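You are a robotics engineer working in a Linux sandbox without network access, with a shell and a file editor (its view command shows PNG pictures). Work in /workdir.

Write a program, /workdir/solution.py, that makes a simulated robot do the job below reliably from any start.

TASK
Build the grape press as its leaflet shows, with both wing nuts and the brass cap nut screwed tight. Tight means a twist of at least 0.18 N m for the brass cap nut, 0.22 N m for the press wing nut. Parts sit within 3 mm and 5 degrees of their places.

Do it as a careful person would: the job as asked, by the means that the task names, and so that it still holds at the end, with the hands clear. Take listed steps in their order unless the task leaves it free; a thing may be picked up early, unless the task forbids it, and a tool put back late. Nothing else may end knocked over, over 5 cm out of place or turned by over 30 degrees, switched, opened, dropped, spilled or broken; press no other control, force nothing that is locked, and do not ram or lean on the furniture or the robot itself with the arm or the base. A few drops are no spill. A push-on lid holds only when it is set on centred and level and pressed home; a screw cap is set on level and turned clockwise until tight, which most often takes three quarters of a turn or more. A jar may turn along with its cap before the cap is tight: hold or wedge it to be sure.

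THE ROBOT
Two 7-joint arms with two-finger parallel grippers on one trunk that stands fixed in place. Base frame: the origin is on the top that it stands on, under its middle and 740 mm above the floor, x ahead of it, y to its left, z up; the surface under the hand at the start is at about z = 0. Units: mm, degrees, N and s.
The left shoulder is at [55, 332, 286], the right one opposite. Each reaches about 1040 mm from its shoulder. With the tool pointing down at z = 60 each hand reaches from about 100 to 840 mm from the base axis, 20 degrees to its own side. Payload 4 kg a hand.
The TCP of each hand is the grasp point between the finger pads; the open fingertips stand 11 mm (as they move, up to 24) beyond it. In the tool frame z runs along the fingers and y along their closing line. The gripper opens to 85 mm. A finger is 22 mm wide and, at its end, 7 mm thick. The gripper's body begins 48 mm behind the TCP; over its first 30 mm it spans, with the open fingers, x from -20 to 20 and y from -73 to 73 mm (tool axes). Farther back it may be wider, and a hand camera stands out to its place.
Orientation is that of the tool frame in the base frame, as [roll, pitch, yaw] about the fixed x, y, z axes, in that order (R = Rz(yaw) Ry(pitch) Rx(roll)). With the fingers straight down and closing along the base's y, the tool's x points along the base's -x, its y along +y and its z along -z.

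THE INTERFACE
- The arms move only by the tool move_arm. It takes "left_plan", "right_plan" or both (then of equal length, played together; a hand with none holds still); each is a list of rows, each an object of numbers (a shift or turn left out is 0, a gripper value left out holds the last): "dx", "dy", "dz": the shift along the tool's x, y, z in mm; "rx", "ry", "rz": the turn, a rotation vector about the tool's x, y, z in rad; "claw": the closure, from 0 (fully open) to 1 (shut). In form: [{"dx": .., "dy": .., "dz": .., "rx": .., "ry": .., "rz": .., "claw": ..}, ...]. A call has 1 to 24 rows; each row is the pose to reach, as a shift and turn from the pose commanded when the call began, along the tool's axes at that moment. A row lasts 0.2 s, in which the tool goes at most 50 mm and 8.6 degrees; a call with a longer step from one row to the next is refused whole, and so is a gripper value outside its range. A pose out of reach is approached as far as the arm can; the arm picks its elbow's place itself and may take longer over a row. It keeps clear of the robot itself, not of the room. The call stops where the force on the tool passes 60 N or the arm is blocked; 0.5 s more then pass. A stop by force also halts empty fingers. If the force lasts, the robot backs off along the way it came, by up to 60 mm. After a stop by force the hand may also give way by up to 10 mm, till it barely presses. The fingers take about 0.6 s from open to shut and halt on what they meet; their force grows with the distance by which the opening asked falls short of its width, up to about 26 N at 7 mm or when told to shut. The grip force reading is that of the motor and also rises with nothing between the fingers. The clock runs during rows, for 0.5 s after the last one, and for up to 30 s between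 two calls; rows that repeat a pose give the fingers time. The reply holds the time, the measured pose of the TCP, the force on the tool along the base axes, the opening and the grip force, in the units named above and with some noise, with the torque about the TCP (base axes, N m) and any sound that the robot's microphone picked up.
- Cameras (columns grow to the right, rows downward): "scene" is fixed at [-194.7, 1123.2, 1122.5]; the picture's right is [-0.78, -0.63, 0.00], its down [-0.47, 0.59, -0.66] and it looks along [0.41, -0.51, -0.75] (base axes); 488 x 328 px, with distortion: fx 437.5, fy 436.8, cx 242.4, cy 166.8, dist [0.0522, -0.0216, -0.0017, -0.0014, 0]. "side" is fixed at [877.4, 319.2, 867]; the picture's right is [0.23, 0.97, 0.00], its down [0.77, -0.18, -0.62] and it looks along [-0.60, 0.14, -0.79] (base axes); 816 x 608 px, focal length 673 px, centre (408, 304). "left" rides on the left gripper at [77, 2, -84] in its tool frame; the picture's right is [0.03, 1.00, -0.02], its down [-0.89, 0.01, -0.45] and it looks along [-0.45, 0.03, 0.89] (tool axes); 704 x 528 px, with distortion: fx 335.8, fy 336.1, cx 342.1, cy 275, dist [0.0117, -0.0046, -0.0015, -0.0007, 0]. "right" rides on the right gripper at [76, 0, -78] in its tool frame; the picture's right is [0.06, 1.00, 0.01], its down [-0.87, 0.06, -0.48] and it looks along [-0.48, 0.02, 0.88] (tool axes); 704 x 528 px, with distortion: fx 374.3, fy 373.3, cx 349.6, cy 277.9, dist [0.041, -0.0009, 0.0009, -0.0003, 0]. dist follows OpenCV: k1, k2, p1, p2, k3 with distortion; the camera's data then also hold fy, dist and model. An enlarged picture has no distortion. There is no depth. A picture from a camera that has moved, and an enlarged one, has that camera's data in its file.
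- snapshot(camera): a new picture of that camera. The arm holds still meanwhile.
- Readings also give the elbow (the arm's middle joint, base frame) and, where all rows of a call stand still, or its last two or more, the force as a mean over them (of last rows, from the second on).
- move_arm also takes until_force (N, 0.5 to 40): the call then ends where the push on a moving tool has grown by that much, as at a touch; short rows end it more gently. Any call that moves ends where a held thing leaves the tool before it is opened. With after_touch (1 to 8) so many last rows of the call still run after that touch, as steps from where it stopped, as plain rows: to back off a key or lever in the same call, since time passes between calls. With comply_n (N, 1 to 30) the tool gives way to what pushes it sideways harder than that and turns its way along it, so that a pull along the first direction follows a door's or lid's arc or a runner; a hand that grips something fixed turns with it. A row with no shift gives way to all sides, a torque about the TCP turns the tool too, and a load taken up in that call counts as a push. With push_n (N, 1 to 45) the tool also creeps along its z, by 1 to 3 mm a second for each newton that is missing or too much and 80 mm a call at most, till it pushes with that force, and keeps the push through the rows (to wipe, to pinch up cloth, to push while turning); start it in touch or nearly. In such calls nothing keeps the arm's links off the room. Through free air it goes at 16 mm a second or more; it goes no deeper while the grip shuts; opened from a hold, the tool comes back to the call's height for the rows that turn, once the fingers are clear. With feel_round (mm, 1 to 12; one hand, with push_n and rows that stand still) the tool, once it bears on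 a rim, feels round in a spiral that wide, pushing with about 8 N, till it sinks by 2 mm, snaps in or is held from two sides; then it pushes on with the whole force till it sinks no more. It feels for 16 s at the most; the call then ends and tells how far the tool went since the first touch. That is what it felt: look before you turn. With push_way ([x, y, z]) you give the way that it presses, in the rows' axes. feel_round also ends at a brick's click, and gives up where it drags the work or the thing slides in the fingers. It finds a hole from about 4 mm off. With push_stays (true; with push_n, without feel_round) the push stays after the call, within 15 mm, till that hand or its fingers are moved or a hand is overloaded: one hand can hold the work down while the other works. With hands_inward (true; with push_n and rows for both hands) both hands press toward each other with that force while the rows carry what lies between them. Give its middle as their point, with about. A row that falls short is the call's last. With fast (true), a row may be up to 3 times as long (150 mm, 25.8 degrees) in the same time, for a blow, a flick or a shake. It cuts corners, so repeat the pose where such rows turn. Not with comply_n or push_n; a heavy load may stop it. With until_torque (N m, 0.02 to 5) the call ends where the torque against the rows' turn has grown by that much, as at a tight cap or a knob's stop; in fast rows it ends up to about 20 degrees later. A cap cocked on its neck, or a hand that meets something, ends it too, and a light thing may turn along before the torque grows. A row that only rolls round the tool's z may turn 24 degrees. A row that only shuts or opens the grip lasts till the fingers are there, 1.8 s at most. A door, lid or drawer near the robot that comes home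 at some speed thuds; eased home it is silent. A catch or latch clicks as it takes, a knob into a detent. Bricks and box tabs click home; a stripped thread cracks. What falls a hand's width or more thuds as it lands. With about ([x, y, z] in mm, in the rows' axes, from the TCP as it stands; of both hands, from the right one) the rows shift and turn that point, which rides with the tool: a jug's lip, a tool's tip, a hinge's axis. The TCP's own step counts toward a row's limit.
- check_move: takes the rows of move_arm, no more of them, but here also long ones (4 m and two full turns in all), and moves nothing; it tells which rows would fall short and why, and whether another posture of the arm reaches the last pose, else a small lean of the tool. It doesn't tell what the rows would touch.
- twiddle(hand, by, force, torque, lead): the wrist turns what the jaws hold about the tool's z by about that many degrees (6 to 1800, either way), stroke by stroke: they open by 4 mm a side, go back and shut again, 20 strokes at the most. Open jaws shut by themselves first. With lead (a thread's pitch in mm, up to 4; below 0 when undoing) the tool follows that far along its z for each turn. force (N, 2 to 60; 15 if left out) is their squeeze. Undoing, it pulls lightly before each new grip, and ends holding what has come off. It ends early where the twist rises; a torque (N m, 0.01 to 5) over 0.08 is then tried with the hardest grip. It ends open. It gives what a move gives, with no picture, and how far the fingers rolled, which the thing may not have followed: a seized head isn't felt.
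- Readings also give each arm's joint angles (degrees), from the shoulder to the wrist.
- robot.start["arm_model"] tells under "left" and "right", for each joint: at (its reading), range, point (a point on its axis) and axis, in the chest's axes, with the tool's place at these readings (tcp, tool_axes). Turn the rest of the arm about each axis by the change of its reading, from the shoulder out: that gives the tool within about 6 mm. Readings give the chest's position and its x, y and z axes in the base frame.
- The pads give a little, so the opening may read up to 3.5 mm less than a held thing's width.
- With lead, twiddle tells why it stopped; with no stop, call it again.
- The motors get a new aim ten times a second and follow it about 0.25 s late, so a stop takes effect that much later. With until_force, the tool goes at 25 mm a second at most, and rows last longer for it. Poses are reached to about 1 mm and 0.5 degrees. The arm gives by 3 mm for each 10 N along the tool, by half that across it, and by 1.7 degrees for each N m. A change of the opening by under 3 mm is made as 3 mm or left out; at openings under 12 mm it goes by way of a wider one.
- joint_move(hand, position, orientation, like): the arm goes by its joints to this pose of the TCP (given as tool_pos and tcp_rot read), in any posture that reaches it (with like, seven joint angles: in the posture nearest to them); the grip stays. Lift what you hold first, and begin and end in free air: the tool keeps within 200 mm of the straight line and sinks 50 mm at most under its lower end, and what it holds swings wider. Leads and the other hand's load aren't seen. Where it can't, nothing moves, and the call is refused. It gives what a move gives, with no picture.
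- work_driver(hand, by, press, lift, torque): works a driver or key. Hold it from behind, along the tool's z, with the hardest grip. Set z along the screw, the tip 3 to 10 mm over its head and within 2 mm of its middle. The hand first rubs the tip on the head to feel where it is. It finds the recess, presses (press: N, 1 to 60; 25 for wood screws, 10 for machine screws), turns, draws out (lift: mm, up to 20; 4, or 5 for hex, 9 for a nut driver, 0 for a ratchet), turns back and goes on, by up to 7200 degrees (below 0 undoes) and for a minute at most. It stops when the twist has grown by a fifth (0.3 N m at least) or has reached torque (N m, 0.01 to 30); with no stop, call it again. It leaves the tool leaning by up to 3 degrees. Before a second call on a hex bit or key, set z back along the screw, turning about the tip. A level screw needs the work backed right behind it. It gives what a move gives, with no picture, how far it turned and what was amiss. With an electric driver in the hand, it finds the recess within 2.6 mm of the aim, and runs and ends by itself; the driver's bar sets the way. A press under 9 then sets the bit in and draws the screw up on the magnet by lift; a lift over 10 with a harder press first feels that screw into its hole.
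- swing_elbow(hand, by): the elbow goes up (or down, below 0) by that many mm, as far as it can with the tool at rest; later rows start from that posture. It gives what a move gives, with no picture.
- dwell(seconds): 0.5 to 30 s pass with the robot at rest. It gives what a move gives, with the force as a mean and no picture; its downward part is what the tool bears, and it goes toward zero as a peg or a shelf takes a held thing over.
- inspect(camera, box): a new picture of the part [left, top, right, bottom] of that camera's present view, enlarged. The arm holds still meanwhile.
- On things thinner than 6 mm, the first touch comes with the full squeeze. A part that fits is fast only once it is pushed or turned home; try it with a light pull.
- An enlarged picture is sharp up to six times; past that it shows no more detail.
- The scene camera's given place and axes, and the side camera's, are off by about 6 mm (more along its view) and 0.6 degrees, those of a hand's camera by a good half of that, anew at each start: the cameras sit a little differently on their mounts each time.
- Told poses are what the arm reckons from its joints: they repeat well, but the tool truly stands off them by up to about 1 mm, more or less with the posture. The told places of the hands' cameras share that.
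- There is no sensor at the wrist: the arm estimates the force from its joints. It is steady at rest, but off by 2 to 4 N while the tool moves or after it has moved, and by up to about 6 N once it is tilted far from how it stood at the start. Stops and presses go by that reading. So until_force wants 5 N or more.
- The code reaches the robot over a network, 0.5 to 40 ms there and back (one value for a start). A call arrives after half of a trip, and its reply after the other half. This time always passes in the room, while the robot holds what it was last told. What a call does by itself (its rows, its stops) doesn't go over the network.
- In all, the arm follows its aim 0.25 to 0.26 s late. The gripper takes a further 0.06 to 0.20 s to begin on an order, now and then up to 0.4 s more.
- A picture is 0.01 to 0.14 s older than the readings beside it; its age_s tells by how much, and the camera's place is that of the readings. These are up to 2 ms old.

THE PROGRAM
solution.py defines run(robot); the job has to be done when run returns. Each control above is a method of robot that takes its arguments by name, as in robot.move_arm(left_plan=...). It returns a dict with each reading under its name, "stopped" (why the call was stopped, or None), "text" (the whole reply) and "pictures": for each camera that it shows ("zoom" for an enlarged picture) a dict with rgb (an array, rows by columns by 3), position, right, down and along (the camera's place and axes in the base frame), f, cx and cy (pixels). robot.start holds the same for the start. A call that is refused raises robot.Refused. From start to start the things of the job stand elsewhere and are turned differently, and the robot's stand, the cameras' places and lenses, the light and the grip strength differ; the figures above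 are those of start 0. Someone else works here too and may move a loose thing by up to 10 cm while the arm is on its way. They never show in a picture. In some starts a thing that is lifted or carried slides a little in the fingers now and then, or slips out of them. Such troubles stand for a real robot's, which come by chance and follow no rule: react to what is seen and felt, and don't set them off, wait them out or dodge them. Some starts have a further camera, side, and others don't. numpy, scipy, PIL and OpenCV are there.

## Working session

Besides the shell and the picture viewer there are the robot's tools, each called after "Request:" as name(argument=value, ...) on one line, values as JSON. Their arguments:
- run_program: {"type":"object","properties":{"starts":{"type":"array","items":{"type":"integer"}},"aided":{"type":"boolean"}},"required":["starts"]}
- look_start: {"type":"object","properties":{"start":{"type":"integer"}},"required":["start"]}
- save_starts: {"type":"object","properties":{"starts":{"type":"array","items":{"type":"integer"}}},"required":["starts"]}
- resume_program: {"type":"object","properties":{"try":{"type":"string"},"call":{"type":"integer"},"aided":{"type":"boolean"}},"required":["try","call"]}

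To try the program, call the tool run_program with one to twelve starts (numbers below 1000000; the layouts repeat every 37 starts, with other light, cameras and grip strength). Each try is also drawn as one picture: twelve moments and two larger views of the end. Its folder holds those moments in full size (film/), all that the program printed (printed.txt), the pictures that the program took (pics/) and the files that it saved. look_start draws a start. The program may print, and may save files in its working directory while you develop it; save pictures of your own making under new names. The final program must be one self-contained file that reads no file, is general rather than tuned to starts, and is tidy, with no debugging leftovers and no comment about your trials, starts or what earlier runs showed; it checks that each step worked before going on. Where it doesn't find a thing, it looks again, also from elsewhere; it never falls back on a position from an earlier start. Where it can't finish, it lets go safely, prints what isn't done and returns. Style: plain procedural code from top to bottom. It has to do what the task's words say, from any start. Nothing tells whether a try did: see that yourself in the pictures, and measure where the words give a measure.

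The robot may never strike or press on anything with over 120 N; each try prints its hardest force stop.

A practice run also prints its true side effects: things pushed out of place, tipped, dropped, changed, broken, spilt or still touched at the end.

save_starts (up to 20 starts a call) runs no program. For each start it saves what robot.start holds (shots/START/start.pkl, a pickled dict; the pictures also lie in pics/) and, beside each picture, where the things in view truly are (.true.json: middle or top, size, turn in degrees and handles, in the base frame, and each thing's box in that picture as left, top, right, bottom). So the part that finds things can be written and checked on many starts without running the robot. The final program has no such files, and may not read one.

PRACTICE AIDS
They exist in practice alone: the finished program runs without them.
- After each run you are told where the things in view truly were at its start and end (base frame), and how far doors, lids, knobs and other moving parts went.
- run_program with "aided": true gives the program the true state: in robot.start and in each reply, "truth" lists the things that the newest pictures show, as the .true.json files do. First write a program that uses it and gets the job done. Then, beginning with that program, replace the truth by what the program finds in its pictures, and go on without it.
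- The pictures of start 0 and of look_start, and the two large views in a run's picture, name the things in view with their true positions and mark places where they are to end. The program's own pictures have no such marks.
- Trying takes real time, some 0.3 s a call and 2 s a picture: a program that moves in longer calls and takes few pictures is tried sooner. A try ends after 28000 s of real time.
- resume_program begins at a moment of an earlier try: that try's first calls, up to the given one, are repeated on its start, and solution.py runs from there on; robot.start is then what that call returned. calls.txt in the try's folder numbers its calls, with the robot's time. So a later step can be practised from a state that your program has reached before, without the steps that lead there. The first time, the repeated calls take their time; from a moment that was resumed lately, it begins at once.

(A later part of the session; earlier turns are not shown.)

```bash
cd /workdir && wc -l src/*.py && ls runs | tail -20
```

```text
   64 src/a_geom.py
  107 src/b_shapes.py
  105 src/c_parts.py
  155 src/d_arms.py
  172 src/e_vision.py
  234 src/f_survey.py
  101 src/g_plan.py
  181 src/h_run.py
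 1119 total
009_start0
009_start1
009_start17
009_start2
009_start26
009_start3
009_start4
009_start5
009_start6
009_start7
009_start8
009_start9
010_start15
010_start3
010_start5
010_start9
011_start1
011_start3
011_start5
011_start9
```

```bash
cd /workdir && cat src/a_geom.py src/b_shapes.py src/c_parts.py
```

```text
"""Builds the grape press: strainer, ten staves, hoop, crossbar, washers, wing nuts, handle, cap nut.

Things are found and measured by fitting edge models to the pictures of the hand cameras.
Poses are 4 x 4 matrices in the base frame; lengths are in mm and angles in degrees.
"""
import functools
import itertools
from types import SimpleNamespace as Record

import cv2
import numpy as np
from numpy.linalg import inv, norm
from scipy import fft
from scipy.optimize import least_squares
from scipy.spatial import ConvexHull
from scipy.spatial.transform import Rotation


# ---------------------------------------------------------------- poses

def shift(x=0.0, y=0.0, z=0.0):
    pose = np.eye(4)
    pose[:3, 3] = x, y, z
    return pose


def turn(x=0.0, y=0.0, z=0.0):
    """The turn by a rotation vector."""
    pose = np.eye(4)
    pose[:3, :3] = cv2.Rodrigues(np.radians(np.array([x, y, z], float)))[0]
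    return pose


def apply(pose, points):
    return np.asarray(points, float) @ pose[:3, :3].T + pose[:3, 3]


def turn_of(pose):
    return Rotation.from_matrix(pose[:3, :3]).as_rotvec(degrees=True)


def yaw_of(pose):
    return np.degrees(np.arctan2(pose[1, 0], pose[0, 0]))


def lean_of(pose):
    return np.degrees(np.arccos(np.clip(pose[2, 2], -1, 1)))


def wrap(angle, period=360):
    return (angle + period / 2) % period - period / 2


def swing(a, b):
    """The smallest turn that takes direction a to direction b, as a rotation vector."""
    axis = np.cross(a, b)
    return axis / max(norm(axis), 1e-9) * np.degrees(np.arctan2(norm(axis), np.dot(a, b)))


def nudged(pose, step):
    """The pose, shifted and turned along its own axes."""
    return pose @ shift(*step[:3]) @ turn(*step[3:6])


# ---------------------------------------------------------------- shapes

def block(corners, pose=np.eye(4)):
    """A convex solid: its face planes and its edges."""
    corners = apply(pose, corners)
    hull = ConvexHull(corners)
    edges = []
    for face, others in enumerate(hull.neighbors):
        for other in others[others > face]:
            if hull.equations[face, :3] @ hull.equations[other, :3] < 0.99:
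                edges.append(corners[np.intersect1d(hull.simplices[face], hull.simplices[other])])
    return Record(planes=np.unique(hull.equations.round(5), axis=0), edges=edges, profile=None)


def loft(*levels, pose=np.eye(4)):
    """A convex solid through the rectangles (x0, x1, y0, y1, z)."""
    return block([(x, y, z) for x0, x1, y0, y1, z in levels for x in (x0, x1) for y in (y0, y1)], pose)


def box(x0, x1, y0, y1, z0, z1, pose=np.eye(4)):
    return loft((x0, x1, y0, y1, z0), (x0, x1, y0, y1, z1), pose=pose)


def lathe(*profile, x=0.0, y=0.0, smooth=()):
    """An upright solid of revolution through the points (radius, z); the smooth ones show no edge."""
    return Record(profile=np.array(profile, float), centre=np.array([x, y, 0.0]), smooth=smooth)


def shape(solids, spacing):
    """Solids with points along their edges, and the edges' directions there."""
    points, ways = [], []
    for solid in solids:
        if solid.profile is None:
            for a, b in solid.edges:
                count = int(norm(b - a) / spacing + 0.5)
                points += [a + (b - a) * (i + 0.5) / count for i in range(count)]
                ways += [(b - a) / norm(b - a)] * count
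            continue
        for index, (radius, z) in enumerate(solid.profile):
            if radius > 0 and index not in solid.smooth:
                for a in np.linspace(0, 2 * np.pi, max(int(2 * np.pi * radius / spacing), min(int(5 * radius), 24)), False):
                    points.append(solid.centre + (radius * np.cos(a), radius * np.sin(a), z))
                    ways.append((-np.sin(a), np.cos(a), 0))
    points = np.array(points)
    return Record(solids=solids, spacing=spacing, points=points, ways=np.array(ways),
                  footprint=ConvexHull(points[:, :2]).equations,
                  bounds=box(*np.array([points.min(0) - 1, points.max(0) + 1]).T.ravel()))


def outline(form, eye):
    """The edge points of a shape and the points on the contours of its round solids, seen from eye."""
    points, ways = [form.points], [form.ways]
    for solid in form.solids:
        if solid.profile is None:
            continue
        x, y, z = eye - solid.centre
        for (r0, z0), (r1, z1) in zip(solid.profile, solid.profile[1:]):
            count = int(abs(z1 - z0) / form.spacing + 0.5)
            cosine = (r0 + (r1 - r0) * (z - z0) / (z1 - z0)) / (np.hypot(x, y) + 1e-9) if count else 1
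            if abs(cosine) < 1:
                for a in np.arctan2(y, x) + np.arccos(cosine) * np.array([-1, 1]):
                    low, high = (solid.centre + (r * np.cos(a), r * np.sin(a), h) for r, h in ((r0, z0), (r1, z1)))
                    points.append(low + np.outer((np.arange(count) + 0.5) / count, high - low))
                    ways.append(np.tile((high - low) / norm(high - low), (count, 1)))
    return np.vstack(points), np.vstack(ways)


def hides(solid, points, eye):
    """Which of the points lie behind the solid, seen from eye."""
    ray = eye - points
    length = norm(ray, axis=1, keepdims=True)
    ray = ray / length
    with np.errstate(all="ignore"):
        if solid.profile is None:
            rate = ray @ solid.planes[:, :3].T + 1e-12
            meet = -(points @ solid.planes[:, :3].T + solid.planes[:, 3] + 0.05) / rate
            enter = np.where(rate < 0, meet, 0).max(1)
            return enter < np.where(rate > 0, meet, length).min(1)
        x, y, z = (points - solid.centre).T[:, :, None]
        u, v, w = ray.T[:, :, None]
        (r0, z0), (dr, dz) = solid.profile[:-1].T, np.diff(solid.profile, axis=0).T
        dz = np.where(dz == 0, 1e-3, dz)
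        radius, growth = r0 + dr * (z - z0) / dz, dr * w / dz
        a, b, c = u * u + v * v - growth ** 2, x * u + y * v - radius * growth, x * x + y * y - radius ** 2
        hidden = np.zeros(len(points), bool)
        for sign in (-1, 1):
            meet = (-b + sign * np.sqrt(b * b - a * c)) / a
            share = (z + meet * w - z0) / dz
            hidden |= ((meet > 0.3) & (meet < length) & (share >= 0) & (share <= 1)).any(1)
        return hidden


def hidden_by(bodies, points, eye):
    """Which of the points lie behind one of the bodies, each a shape with its pose and size."""
    hidden = np.zeros(len(points), bool)
    for form, placing in bodies:
        back = inv(placing)
        local, local_eye = apply(back, points), apply(back, eye)
        open_ = np.flatnonzero(~hidden & hides(form.bounds, local, local_eye))
        for solid in form.solids:
            if len(open_):
                behind = hides(solid, local[open_], local_eye)
                hidden[open_[behind]] = True
                open_ = open_[~behind]
    return hidden



# ---------------------------------------------------------------- the parts, at their nominal size

POST = 102
SLOT_RADIUS = 58.1
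FLOOR = 30


def base_shape():
    solids = [lathe((0, 27), (87, 27), (87, 42), (84, 42), (84, FLOOR), (0, FLOOR))]
    for slot in range(10):
        at = turn(z=36 * slot)
        solids += [loft((63.5, 67.5, -20.6, 20.6, FLOOR), (63.5, 67.5, -20.6, 20.6, 47), (65.5, 67.5, -20.6, 20.6, 50), pose=at),
                   loft((49.8, 52.7, -11, 11, FLOOR), (49.8, 52.7, -11, 11, 47), (49.8, 50.7, -11, 11, 50), pose=at),
                   block([(x, side * y, z) for x, y in ((54.7, 2.56), (64.7, 5.7)) for side in (-1, 1) for z in (FLOOR, 50)],
                         at @ turn(z=18))]
    for side in (-1, 1):
        solids += [lathe((8, 42), (8, 158.8), (6.8, 160), (4.8, 160), (4.8, 193.3), (4, 195), (0, 195), x=side * POST),
                   box(side * 86, side * 115, -13.5, 13.5, 25, 42)]
    return shape(solids, 4)


def rack_shape():
    solids = [box(-60, 60, -105, 105, 0, 9.5)]
    for row in range(-2, 3):
        solids += [box(-55, 55, side * 6, side * 12.6, 9.5, 31.5, shift(y=42 * row)) for side in (-1, 1)]
        solids += [box(x0, x1, -6, 6, 9.5, 31.5, shift(y=42 * row)) for x0, x1 in ((-55, -48.8), (-17.3, 17.3), (48.8, 55))]
    return shape(solids, 4)


def stave_solid(pose=np.eye(4)):
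    return loft((-11.5, 11.5, -2.6, 2.6, 0), (-14, 14, -5, 5, 4.3), (-14, 14, -5, 5, 95.7), (-11.5, 11.5, -2.6, 2.6, 100), pose=pose)


def hoop_shape():
    return shape([lathe((69.5, 0), (68.2, 15), (53, 15), (53, 13), (65.2, 13), (68.5, 0)),
                  box(-13, 13, 58, 63, 15, 33), box(-13, 13, -63, -58, 15, 33)], 3)


def crossbar_shape():
    return shape([lathe((47, 0), (47, 4.5), (8, 14), (8, 41), (18, 41), (18, 65), (17, 66), (8, 66), (8, 78), (0, 78)),
                  box(-118, 118, -13, 13, 44, 60),
                  loft((-4.5, 4.5, -4.5, 4.5, 78), (-4.5, 4.5, -4.5, 4.5, 89.3), (-2.6, 2.6, -2.6, 2.6, 92)),
                  lathe((2.8, 92), (2.8, 100), (2, 101), (0, 101)),
                  lathe((5.85, 60.1), (0, 60.1), x=POST), lathe((5.85, 60.1), (0, 60.1), x=-POST)], 3)


def handle_shape():
    solids = []
    for side in (-1, 1):
        solids += [box(side * 5.3, side * 44, -8.7, 8.7, 0, 14), box(-5.3, 5.3, side * 5.3, side * 8.7, 0, 14),
                   lathe((11, 0), (11, 13), (10, 13.9), (0, 13.9), x=side * 50)]
    return shape(solids, 2)


def ring(radius, height):
    return lathe((5.4, 0), (radius, 0), (radius, height), (6.2, height), (5.4, height - 0.8), (5.4, 0), smooth=(5,))


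def wing_nut_shape():
    wing = (8.5, 1.8), (18, 4.6), (24, 14), (22, 22.6), (15.2, 22.6), (8.5, 10.5)
    return shape([ring(11, 11)] + [block([(side * x, y, z) for x, z in wing for y in (-1.9, 1.9)]) for side in (-1, 1)], 1.5)


RACK_SEATS = [shift(33 * side, 42 * row, 10) for row in range(-2, 3) for side in (-1, 1)]
SHAPES = {
    "base": base_shape(),
    "rack": rack_shape(),
    "full rack": shape(rack_shape().solids + [stave_solid(seat) for seat in RACK_SEATS], 4),
    "stave": shape([stave_solid()], 2),
    "strainer": shape([lathe((47, 0), (47, 3.5), (7, 3.5), (7, 22.8), (5.9, 24), (0, 24))], 3),
    "hoop": hoop_shape(),
    "crossbar": crossbar_shape(),
    "washer": shape([ring(12.5, 8)], 1.5),
    "wing nut": wing_nut_shape(),
    "handle": handle_shape(),
    "cap nut": shape([lathe((13, 0), (13, 13), (10.4, 15.7), (5.9, 18.1), (0, 19), smooth=(2, 3))], 1.5),
}


def grip(centre, width, room, yaws=(0, 180)):
    """A place to take a part: its width there, how far below it the fingertips may go, and the tool's yaws."""
    return Record(centre=np.array(centre, float), width=width, room=room, yaws=yaws)


def kind(radius, period, cell, sure, grips=(), lead=0, lookalike=0):
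    """period: the turn that leaves it unchanged; cell: the grid to seek it on; sure: the score of a true sighting;
    lead: how far it slides to its seat; lookalike: the turn that leaves it almost unchanged."""
    return Record(radius=radius, period=period, cell=cell, sure=sure, grips=grips, lead=lead, lookalike=lookalike)


ANY_YAW = range(0, 360, 20)
PARTS = {
    "base": kind(115, 180, 3, 0.25, lookalike=36),
    "full rack": kind(120, 180, 2.5, 0.25),
    "crossbar": kind(118, 180, 3, 0.3, [grip((0, 0, 56), 36, 14)], lead=35),
    "hoop": kind(70, 180, 2, 0.45, [grip((0, side * 60.5, 26), 5, 8.5) for side in (-1, 1)], lead=13, lookalike=12),
    "strainer": kind(47, 0, 2, 0.45, [grip((0, 0, 15), 14, 9, ANY_YAW)], lead=20),
    "handle": kind(61, 180, 2, 0.3, [grip((0, 0, 9), 17.4, 6.5)], lead=23),
    "wing nut": kind(24, 180, 1.2, 0.25, [grip((0, 0, 7), 22, 4.5)], lead=11),
    "washer": kind(12.5, 0, 1.2, 0.4, [grip((0, 0, 6), 25, 4.2, ANY_YAW)], lead=19),
    "cap nut": kind(13, 0, 1.2, 0.4, [grip((0, 0, 8), 26, 5.5, ANY_YAW)], lead=9),
    "stave": kind(14, 180, 1.2, 0.22, [grip((0, 0, 86), 10, 14), grip((0, 0, 86), 28, 14, (90, 270))], lead=21),
}
```

```bash
cd /workdir && cat src/d_arms.py src/e_vision.py
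```

```text
# ---------------------------------------------------------------- the arms

SIDE = {"left": 1, "right": -1}
SHOULDER = {hand: np.array([60, 330 * side, 285.7]) for hand, side in SIDE.items()}
UPPER_ARM, FOREARM, WRIST_TO_TCP = 420.8, 314.4, 309.5
DOWN = turn(x=180)
TRAVEL_HEIGHT = 360
WRIST_SOLIDS = [box(-40, 40, -40, 40, -350, -100), box(38, 103, -20, 20, -125, -76), box(-62, -34, -25, 25, -124, -84),
                box(0, 79, -47, 47, -170, -138)]
COLUMNS = shape([lathe((0, 0), *[(58, z) for z in range(0, 500, 15)], x=60, y=330 * side) for side in SIDE.values()]
                + [lathe((0, 0), *[(70 if z < 140 else 45, z) for z in range(0, 500, 15)])], 12)


def fingertip(width):
    """How far the fingertips stand beyond the TCP at an opening."""
    return np.sqrt(57 ** 2 - (width / 2 - 6) ** 2) - 33


@functools.cache
def fingers(width):
    """The shape of the palm and the fingers in the tool frame."""
    y, tip = width / 2, fingertip(width)
    solids = [box(-20, 20, -45, 45, -102, -48)]
    for side in (turn(), turn(z=180)):
        solids += [box(-11, 11, y, y + 7.5, tip - 38, tip, side), box(-8, 8, y + 7, y + 14.5, tip - 40, tip - 6, side),
                   loft((-14, 14, y + 1, y + 17, tip - 38), (-14, 14, y, y + 32, tip - 47), (-20, 20, y, 74, -62),
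                        (-20, 20, y, 70, -98), pose=side)]
    return shape(solids, 20)


def opening(job, hand):
    return job.reading[hand + "_grip_width"]


def tool_pose(job, hand):
    pose = shift(*job.reading[hand + "_tool_pos"])
    pose[:3, :3] = Rotation.from_euler("xyz", job.reading[hand + "_tcp_rot"], degrees=True).as_matrix()
    return pose


def posture(hand, pose):
    """The elbow's bend, the forearm's roll, the wrist's bend and the hand's roll at a tool pose."""
    x, y, z = apply(pose, (0, 0, -WRIST_TO_TCP)) - SHOULDER[hand]
    elbow = np.arccos(np.clip((x * x + y * y + z * z - UPPER_ARM ** 2 - FOREARM ** 2) / (2 * UPPER_ARM * FOREARM), -1, 1))
    slope = np.arctan2(np.hypot(x, y), z) + np.arctan2(UPPER_ARM * np.sin(elbow), FOREARM + UPPER_ARM * np.cos(elbow))
    axes = turn(y=-np.degrees(slope)) @ turn(z=-np.degrees(np.arctan2(y, x))) @ pose
    return np.degrees([elbow, np.arctan2(axes[1, 2], axes[0, 2]), np.arccos(axes[2, 2]), np.arctan2(-axes[2, 1], axes[2, 0])])


def leeway(hand, pose):
    """The angle that is left to the nearest joint limit; it is negative out of reach."""
    elbow, forearm, wrist, roll = posture(hand, pose)
    return min(elbow - 14, 142 - elbow, 80 - abs(forearm), wrist - 14, 114 - wrist, 158 - abs(roll))


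def to_polar(hand, pose, roll=None):
    """A tool pose as bearing and distance from the shoulder, height, two leans and twist."""
    x, y = pose[:2, 3] - SHOULDER[hand][:2]
    bearing = np.degrees(np.arctan2(y, x))
    axes = turn(z=-bearing) @ pose
    lean = swing((0, 0, -1), axes[:3, 2])
    roll = posture(hand, pose)[3] if roll is None else roll
    return np.array([bearing, np.hypot(x, y), pose[2, 3], *lean[:2], wrap(yaw_of(turn(*-lean) @ axes) + roll) - roll])


def from_polar(hand, polar):
    bearing, distance, height, lean_x, lean_y, twist = polar
    return shift(*SHOULDER[hand][:2]) @ turn(z=bearing) @ shift(distance, 0, height) @ turn(lean_x, lean_y) @ turn(z=twist) @ DOWN


def raised(hand, polar, height):
    """The polar pose lifted to a height: upright at the top, within reach and clear of the robot."""
    if polar[2] >= height:
        return polar
    share = np.clip((height - 150) / (TRAVEL_HEIGHT - 150), 0, 1)
    x, y = from_polar(hand, polar)[:2, 3] - SHOULDER[hand][:2]
    if y * SIDE[hand] < -150:
        x += share * max(0, 130 - x)
    distance = np.hypot(x, y)
    polar = np.array([np.degrees(np.arctan2(y, x)), distance + share * max(0, 200 - distance), height,
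                      *polar[3:5] * (1 - share), np.clip(polar[5], -155 - 25 * (1 - share), 155 + 25 * (1 - share))])
    while polar[1] > 400 and (np.array([-1, 0, 1, 0]) * posture(hand, from_polar(hand, polar)) > [-16, 0, 113, 0]).any():
        polar[1] -= 5
    return polar


def route(job, hand, goal):
    """Tool poses that lead up, across and down to the goal."""
    start = to_polar(hand, tool_pose(job, hand), job.reading[hand + "_joint angles"][6] * SIDE[hand])
    end = to_polar(hand, goal)
    heights = np.linspace(150, TRAVEL_HEIGHT, 5)
    up, down = ([polar] + [raised(hand, polar, height) for height in heights] for polar in (start, end))
    middle = (up[-1] + down[-1]) / 2
    sweep = abs(up[-1][0] - down[-1][0])
    bulge = max(middle[1] * np.cos(np.radians(sweep / 2)), min(7 * sweep, 330)) - middle[1]
    across = [up[-1] + (down[-1] - up[-1]) * t + np.array([0, 4 * t * (1 - t) * bulge, 0, 0, 0, 0]) for t in np.linspace(0, 1, 13)]
    corners = up + across + down[::-1]
    return [from_polar(hand, a + (b - a) * t) for a, b in zip(corners, corners[1:]) for t in np.linspace(0, 1, 20)]


def line(start, goal):
    step = inv(start) @ goal
    return [nudged(start, np.r_[step[:3, 3], turn_of(step)] * t) for t in np.linspace(0, 1, 200)]


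def paced(path, stride=40):
    """A finely spaced path thinned out to one pose for each row."""
    steps = [inv(a) @ b for a, b in zip(path, path[1:])]
    done = np.cumsum([0] + [max(norm(step[:3, 3]) / stride, norm(turn_of(step)) / 6.5) + 1e-6 for step in steps])
    marks = np.linspace(0, done[-1], int(done[-1]) + 2)[1:]
    return [path[round(index)] for index in np.interp(marks, done, range(len(path)))]


def rows_from(origin, poses):
    steps = [inv(origin) @ pose for pose in poses]
    return [dict(zip(("dx", "dy", "dz", "rx", "ry", "rz"), np.r_[step[:3, 3], np.radians(turn_of(step))].round(5).tolist()))
            for step in steps]


def send(job, hand, rows, **options):
    """Plays the rows and tells whether they ran to their end."""
    job.reading = job.robot.move_arm(**{hand + "_plan": rows}, **options)
    return not job.reading["stopped"] and "out of reach" not in job.reading["text"]


def follow(job, hand, poses, **options):
    return all(send(job, hand, rows_from(tool_pose(job, hand), poses[first:first + 24]), **options)
               for first in range(0, len(poses), 24))


def travel(job, hand, goal):
    return follow(job, hand, paced(route(job, hand, goal)))


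def move(job, hand, goal, stride=40, **options):
    return follow(job, hand, paced(line(tool_pose(job, hand), goal), stride), **options)


def set_opening(job, hand, width):
    send(job, hand, [{"claw": float(np.clip(1 - width / 85, 0, 1))}])


def park(job, hand):
    rest = from_polar(hand, (72 * SIDE[hand], 350, 400, 0, 0, 0))
    if norm((tool_pose(job, hand) - rest)[:3, 3]) > 30:
        travel(job, hand, rest)


def visit(job, hand, goal):
    """Takes one hand to the goal, with the other one out of its way."""
    park(job, "left" if hand == "right" else "right")
    job.hand = hand
    return travel(job, hand, goal)


# ---------------------------------------------------------------- pictures

def camera_pose(shot):
    pose = shift(*shot["position"])
    pose[:3, :3] = Rotation.from_matrix(np.transpose([shot["right"], shot["down"], shot["along"]])).as_matrix()
    return pose


def project(picture, points):
    local = apply(inv(picture.pose), points)
    return picture.centre + picture.focal * local[..., :2] / np.maximum(local[..., 2:], 1)


def inside(picture, pixels, margin):
    return ((pixels > margin) & (pixels < np.array(picture.image.shape[1::-1]) - 1 - margin)).all(-1)


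def plan_view(picture, image, corner, cell, counts):
    """An image of the picture's size laid onto the level plane through corner, and where it covers it."""
    lens = np.array([[picture.focal, 0, picture.centre[0]], [0, picture.focal, picture.centre[1]], [0, 0, 1]])
    mapping = lens @ (inv(picture.pose) @ shift(*corner))[:3, [0, 1, 3]] @ np.diag([cell, cell, 1])
    flags = cv2.INTER_LINEAR | cv2.WARP_INVERSE_MAP
    covered = cv2.warpPerspective(np.ones(image.shape[:2], np.uint8), mapping, counts, flags=flags)
    return (cv2.warpPerspective(image, mapping, counts, flags=flags, borderMode=cv2.BORDER_REPLICATE),
            cv2.erode(covered, np.ones((3, 3))))


def edge_field(image):
    """For each pixel, the squared colour gradient as a complex number with twice the gradient's angle."""
    gradient = cv2.Sobel(image, -1, 1, 0, scale=1 / 8) + 1j * cv2.Sobel(image, -1, 0, 1, scale=1 / 8)
    return np.einsum("ijk,ijk->ij", gradient, gradient)


def sized(job, pose):
    return pose @ np.diag([job.size, job.size, job.size, 1])


def scan(job, picture, name, guess, reach, yaws, cell, count):
    """The poses at the height of the guess, and within reach of it, where the picture has most of a part's edges."""
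    form = SHAPES[name]
    rest = sized(job, shift(*-guess[:3, 3]) @ guess)
    points, ways = apply(rest, form.points), form.ways @ guess[:3, :3].T
    eyes = [apply(turn(z=angle), (170, 0, 500)) for angle in range(10, 360, 60)]
    weights = sum(~hidden_by([(form, rest)], points, eye) for eye in eyes) * (abs(ways[:, 2]) < 0.35)
    radius = norm(points[:, :2], axis=1).max() + 2 * cell
    side = fft.next_fast_len(int(2 * (reach + radius) / cell) + 1)
    corner = guess[:3, 3] - (side // 2 * cell, side // 2 * cell, 0)
    image = cv2.GaussianBlur(picture.image, (0, 0), 0.5 * cell * picture.focal / norm((picture.pose - guess)[:3, 3]))
    levels, left = [], weights.copy()
    while len(levels) < 4 and left.sum() > 0.1 * weights.sum():
        near = abs(points[:, 2] - np.unique(points[:, 2].round())[:, None]) < 1.5 * cell
        chosen = near[np.argmax(near @ left)] & (left > 0)
        view, covered = plan_view(picture, image, corner + (0, 0, points[chosen, 2].mean()), cell, (side, side))
        field = edge_field(view)
        strength = abs(field)
        field *= covered / (strength + cv2.blur(strength, (7, 7)) + 1e-4)
        levels.append((chosen, fft.fft2(field)))
        left[chosen] = 0
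    best, best_yaw = np.zeros((2, side, side), np.float32)
    for yaw in yaws:
        spin = np.exp(1j * np.radians(yaw))
        total = 0
        for chosen, spectrum in levels:
            places = points[chosen] @ (1, 1j, 0) * spin / cell
            template = np.zeros((side, side), np.complex64)
            np.add.at(template, (places.imag.round().astype(int), places.real.round().astype(int)),
                      -weights[chosen] * (ways[chosen] @ (1, 1j, 0) * spin) ** 2)
            total = total + spectrum * fft.fft2(template).conj()
        match = fft.ifft2(total).real
        best_yaw[match > best] = yaw
        best = np.maximum(best, match)
    rows, columns = np.nonzero((best == cv2.dilate(best, np.ones((7, 7)))) & (best > 0))
    peaks = [(row, column) for row, column in zip(rows, columns) if max(abs(row - side // 2), abs(column - side // 2)) * cell <= reach]
    return [shift(*corner + (column * cell, row * cell, 0)) @ turn(z=best_yaw[row, column]) @ shift(*-guess[:3, 3]) @ guess
            for row, column in sorted(peaks, key=lambda peak: -best[peak])[:count]]


def edges_across(picture, pixels, normals, reach):
    """The places and the weights of the picture's edges along each normal."""
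    steps = np.arange(-reach - 1, reach + 2)
    spots = pixels[:, None] + steps[:, None] * normals[:, None]
    tangents = normals[:, None, ::-1] * (-1, 1)
    samples = sum(cv2.remap(picture.edges, np.float32(spots + along * tangents), None, cv2.INTER_LINEAR) for along in (-2, 0, 2)) / 3
    doubled = (normals @ (1, 1j))[:, None] ** 2
    across = np.maximum(samples[..., 0] * doubled.real + samples[..., 1] * doubled.imag, 0)
    before, here, after = np.sqrt([across[:, :-2], across[:, 1:-1], across[:, 2:]])
    peak = (here > before) & (here >= after)
    return (steps[1:-1] + peak * 0.5 * (before - after) / np.minimum(before - 2 * here + after, -1e-9),
            peak * (across / (samples[..., 2] + picture.grain))[:, 1:-1] ** 2)


def fit(job, picture, name, guess, spread, slack, screens=()):
    """Fits a part's edges to the picture's: its pose, how well its edges match and what share of them is in view.

    spread: how far the pose may be from the guess along and about its axes; slack: how far the edges may be;
    screens: the bodies that may hide it."""
    form, eye = SHAPES[name], picture.pose[:3, 3]
    stiffness = np.diag(1 / np.square(np.maximum(spread, 1e-3)))
    pixels_per_mm = picture.focal / norm(eye - guess[:3, 3])
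    finest = max(1.0, 0.25 * pixels_per_mm)
    pose, moved = guess, np.zeros(6)
    for stage, blur in enumerate([*np.geomspace(max(slack * pixels_per_mm, finest), finest, 6), finest]):
        placing = sized(job, pose)
        if stage in (0, 4):
            points, ways = outline(form, apply(inv(placing), eye))
            places = apply(placing, points)
            shown = ~hidden_by([(form, placing)], places, eye)
            seen = shown & inside(picture, project(picture, places), 4)
            seen[seen] = ~hidden_by([picture.fingers, *screens], places[seen], eye)
            points, ways = points[seen], ways[seen]
            if len(points) < 12:
                return Record(pose=guess, score=0.0, share=0.0)
        pixels = project(picture, apply(placing, points))
        tangents = (project(picture, apply(placing, points + ways / 10)) - pixels) * 10
        lengths = norm(tangents, axis=1) + 1e-12
        normals = tangents[:, ::-1] * (-1, 1) / lengths[:, None]
        worth = np.minimum(lengths / pixels_per_mm, 1)
        offsets, weights = edges_across(picture, pixels, normals, int(3 * blur) + 1)
        slopes = np.transpose([((project(picture, apply(sized(job, nudged(pose, step)), points)) - pixels) * normals).sum(1)
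                               for step in np.eye(6) / 100]) * 100
        step = np.zeros(6)
        for _ in range(5):
            pull = weights * np.exp(-0.5 * ((offsets - (slopes @ step)[:, None]) / blur) ** 2)
            trust = 0.3 * worth / (pull.sum(1) + 0.3) / blur ** 2
            step = np.linalg.solve(slopes.T @ (slopes * (trust * pull.sum(1))[:, None]) + stiffness,
                                   slopes.T @ (trust * (pull * offsets).sum(1)) - stiffness @ moved)
        pose, moved = nudged(pose, step), moved + step
    facing = worth * (0.05 + (np.array([(np.cos(a), np.sin(a)) for a in np.arange(8) * np.pi / 8]) @ normals.T) ** 4)
    return Record(pose=pose, score=(facing @ pull.max(1) / facing.sum(1)).min(), share=seen.sum() / shown.sum())


def locate(job, picture, name, guess, reach, turning, spread, count=3, screens=()):
    """Sightings of a part that is shifted and turned from the guess by up to so much, the best first."""
    part = PARTS[name]
    cell = part.cell if reach > 40 else part.cell / 2
    pitch = np.degrees(2.5 * cell / part.radius)
    steps = int(min(turning, part.period / 2) / pitch + 0.5)
    poses = scan(job, picture, name, guess, reach, np.arange(-steps, steps + 1) * pitch, cell, count)
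    sightings = [fit(job, picture, name, pose, spread, cell, screens) for pose in poses or [guess]]
    sightings.sort(key=lambda sighting: -sighting.score)
    if part.lookalike and turning > part.lookalike and sightings[0].score > part.sure / 2:
        turned = [fit(job, picture, name, sightings[0].pose @ turn(z=yaw), spread, cell, screens)
                  for yaw in range(0, part.period, part.lookalike)]
        sightings[0] = max(turned, key=lambda sighting: sighting.score)
    return sightings


def take_picture(job, hand, frame):
    shot = job.robot.inspect(camera=hand, box=[int(edge) for edge in frame])["pictures"]["zoom"]
    image = cv2.GaussianBlur(np.log(np.float32(shot["rgb"]) + 20), (0, 0), 0.8)
    field = edge_field(image)
    tool = camera_pose(shot) @ inv(job.cameras[hand].told)
    return Record(tool=tool, pose=tool @ job.cameras[hand].mount, focal=shot["f"], centre=np.array([shot["cx"], shot["cy"]]),
                  image=image, edges=np.dstack([field.real, field.imag, abs(field)]), grain=4 * np.median(abs(field)) + 2e-5,
                  fingers=(fingers(round(opening(job, hand))), tool))


def seen_at(job, hand, tool, points):
    """Where points show in a hand camera's whole view, as shares of its width and height."""
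    camera = job.cameras[hand]
    return project(Record(pose=tool @ camera.mount, focal=camera.focal, centre=camera.centre), points) / camera.frame


def look(job, hand, point, radius):
    """An enlarged picture of what lies within a radius of a point."""
    camera, tool = job.cameras[hand], tool_pose(job, hand)
    depth = apply(inv(tool @ camera.mount), point)[2]
    half = np.clip(camera.focal * radius / max(depth, 1) / camera.frame[1], 1 / 12, 1 / 2)
    middle = np.clip(seen_at(job, hand, tool, point), half, 1 - half)
    return take_picture(job, hand, np.r_[(middle - half) * camera.frame, (middle + half) * camera.frame])
```

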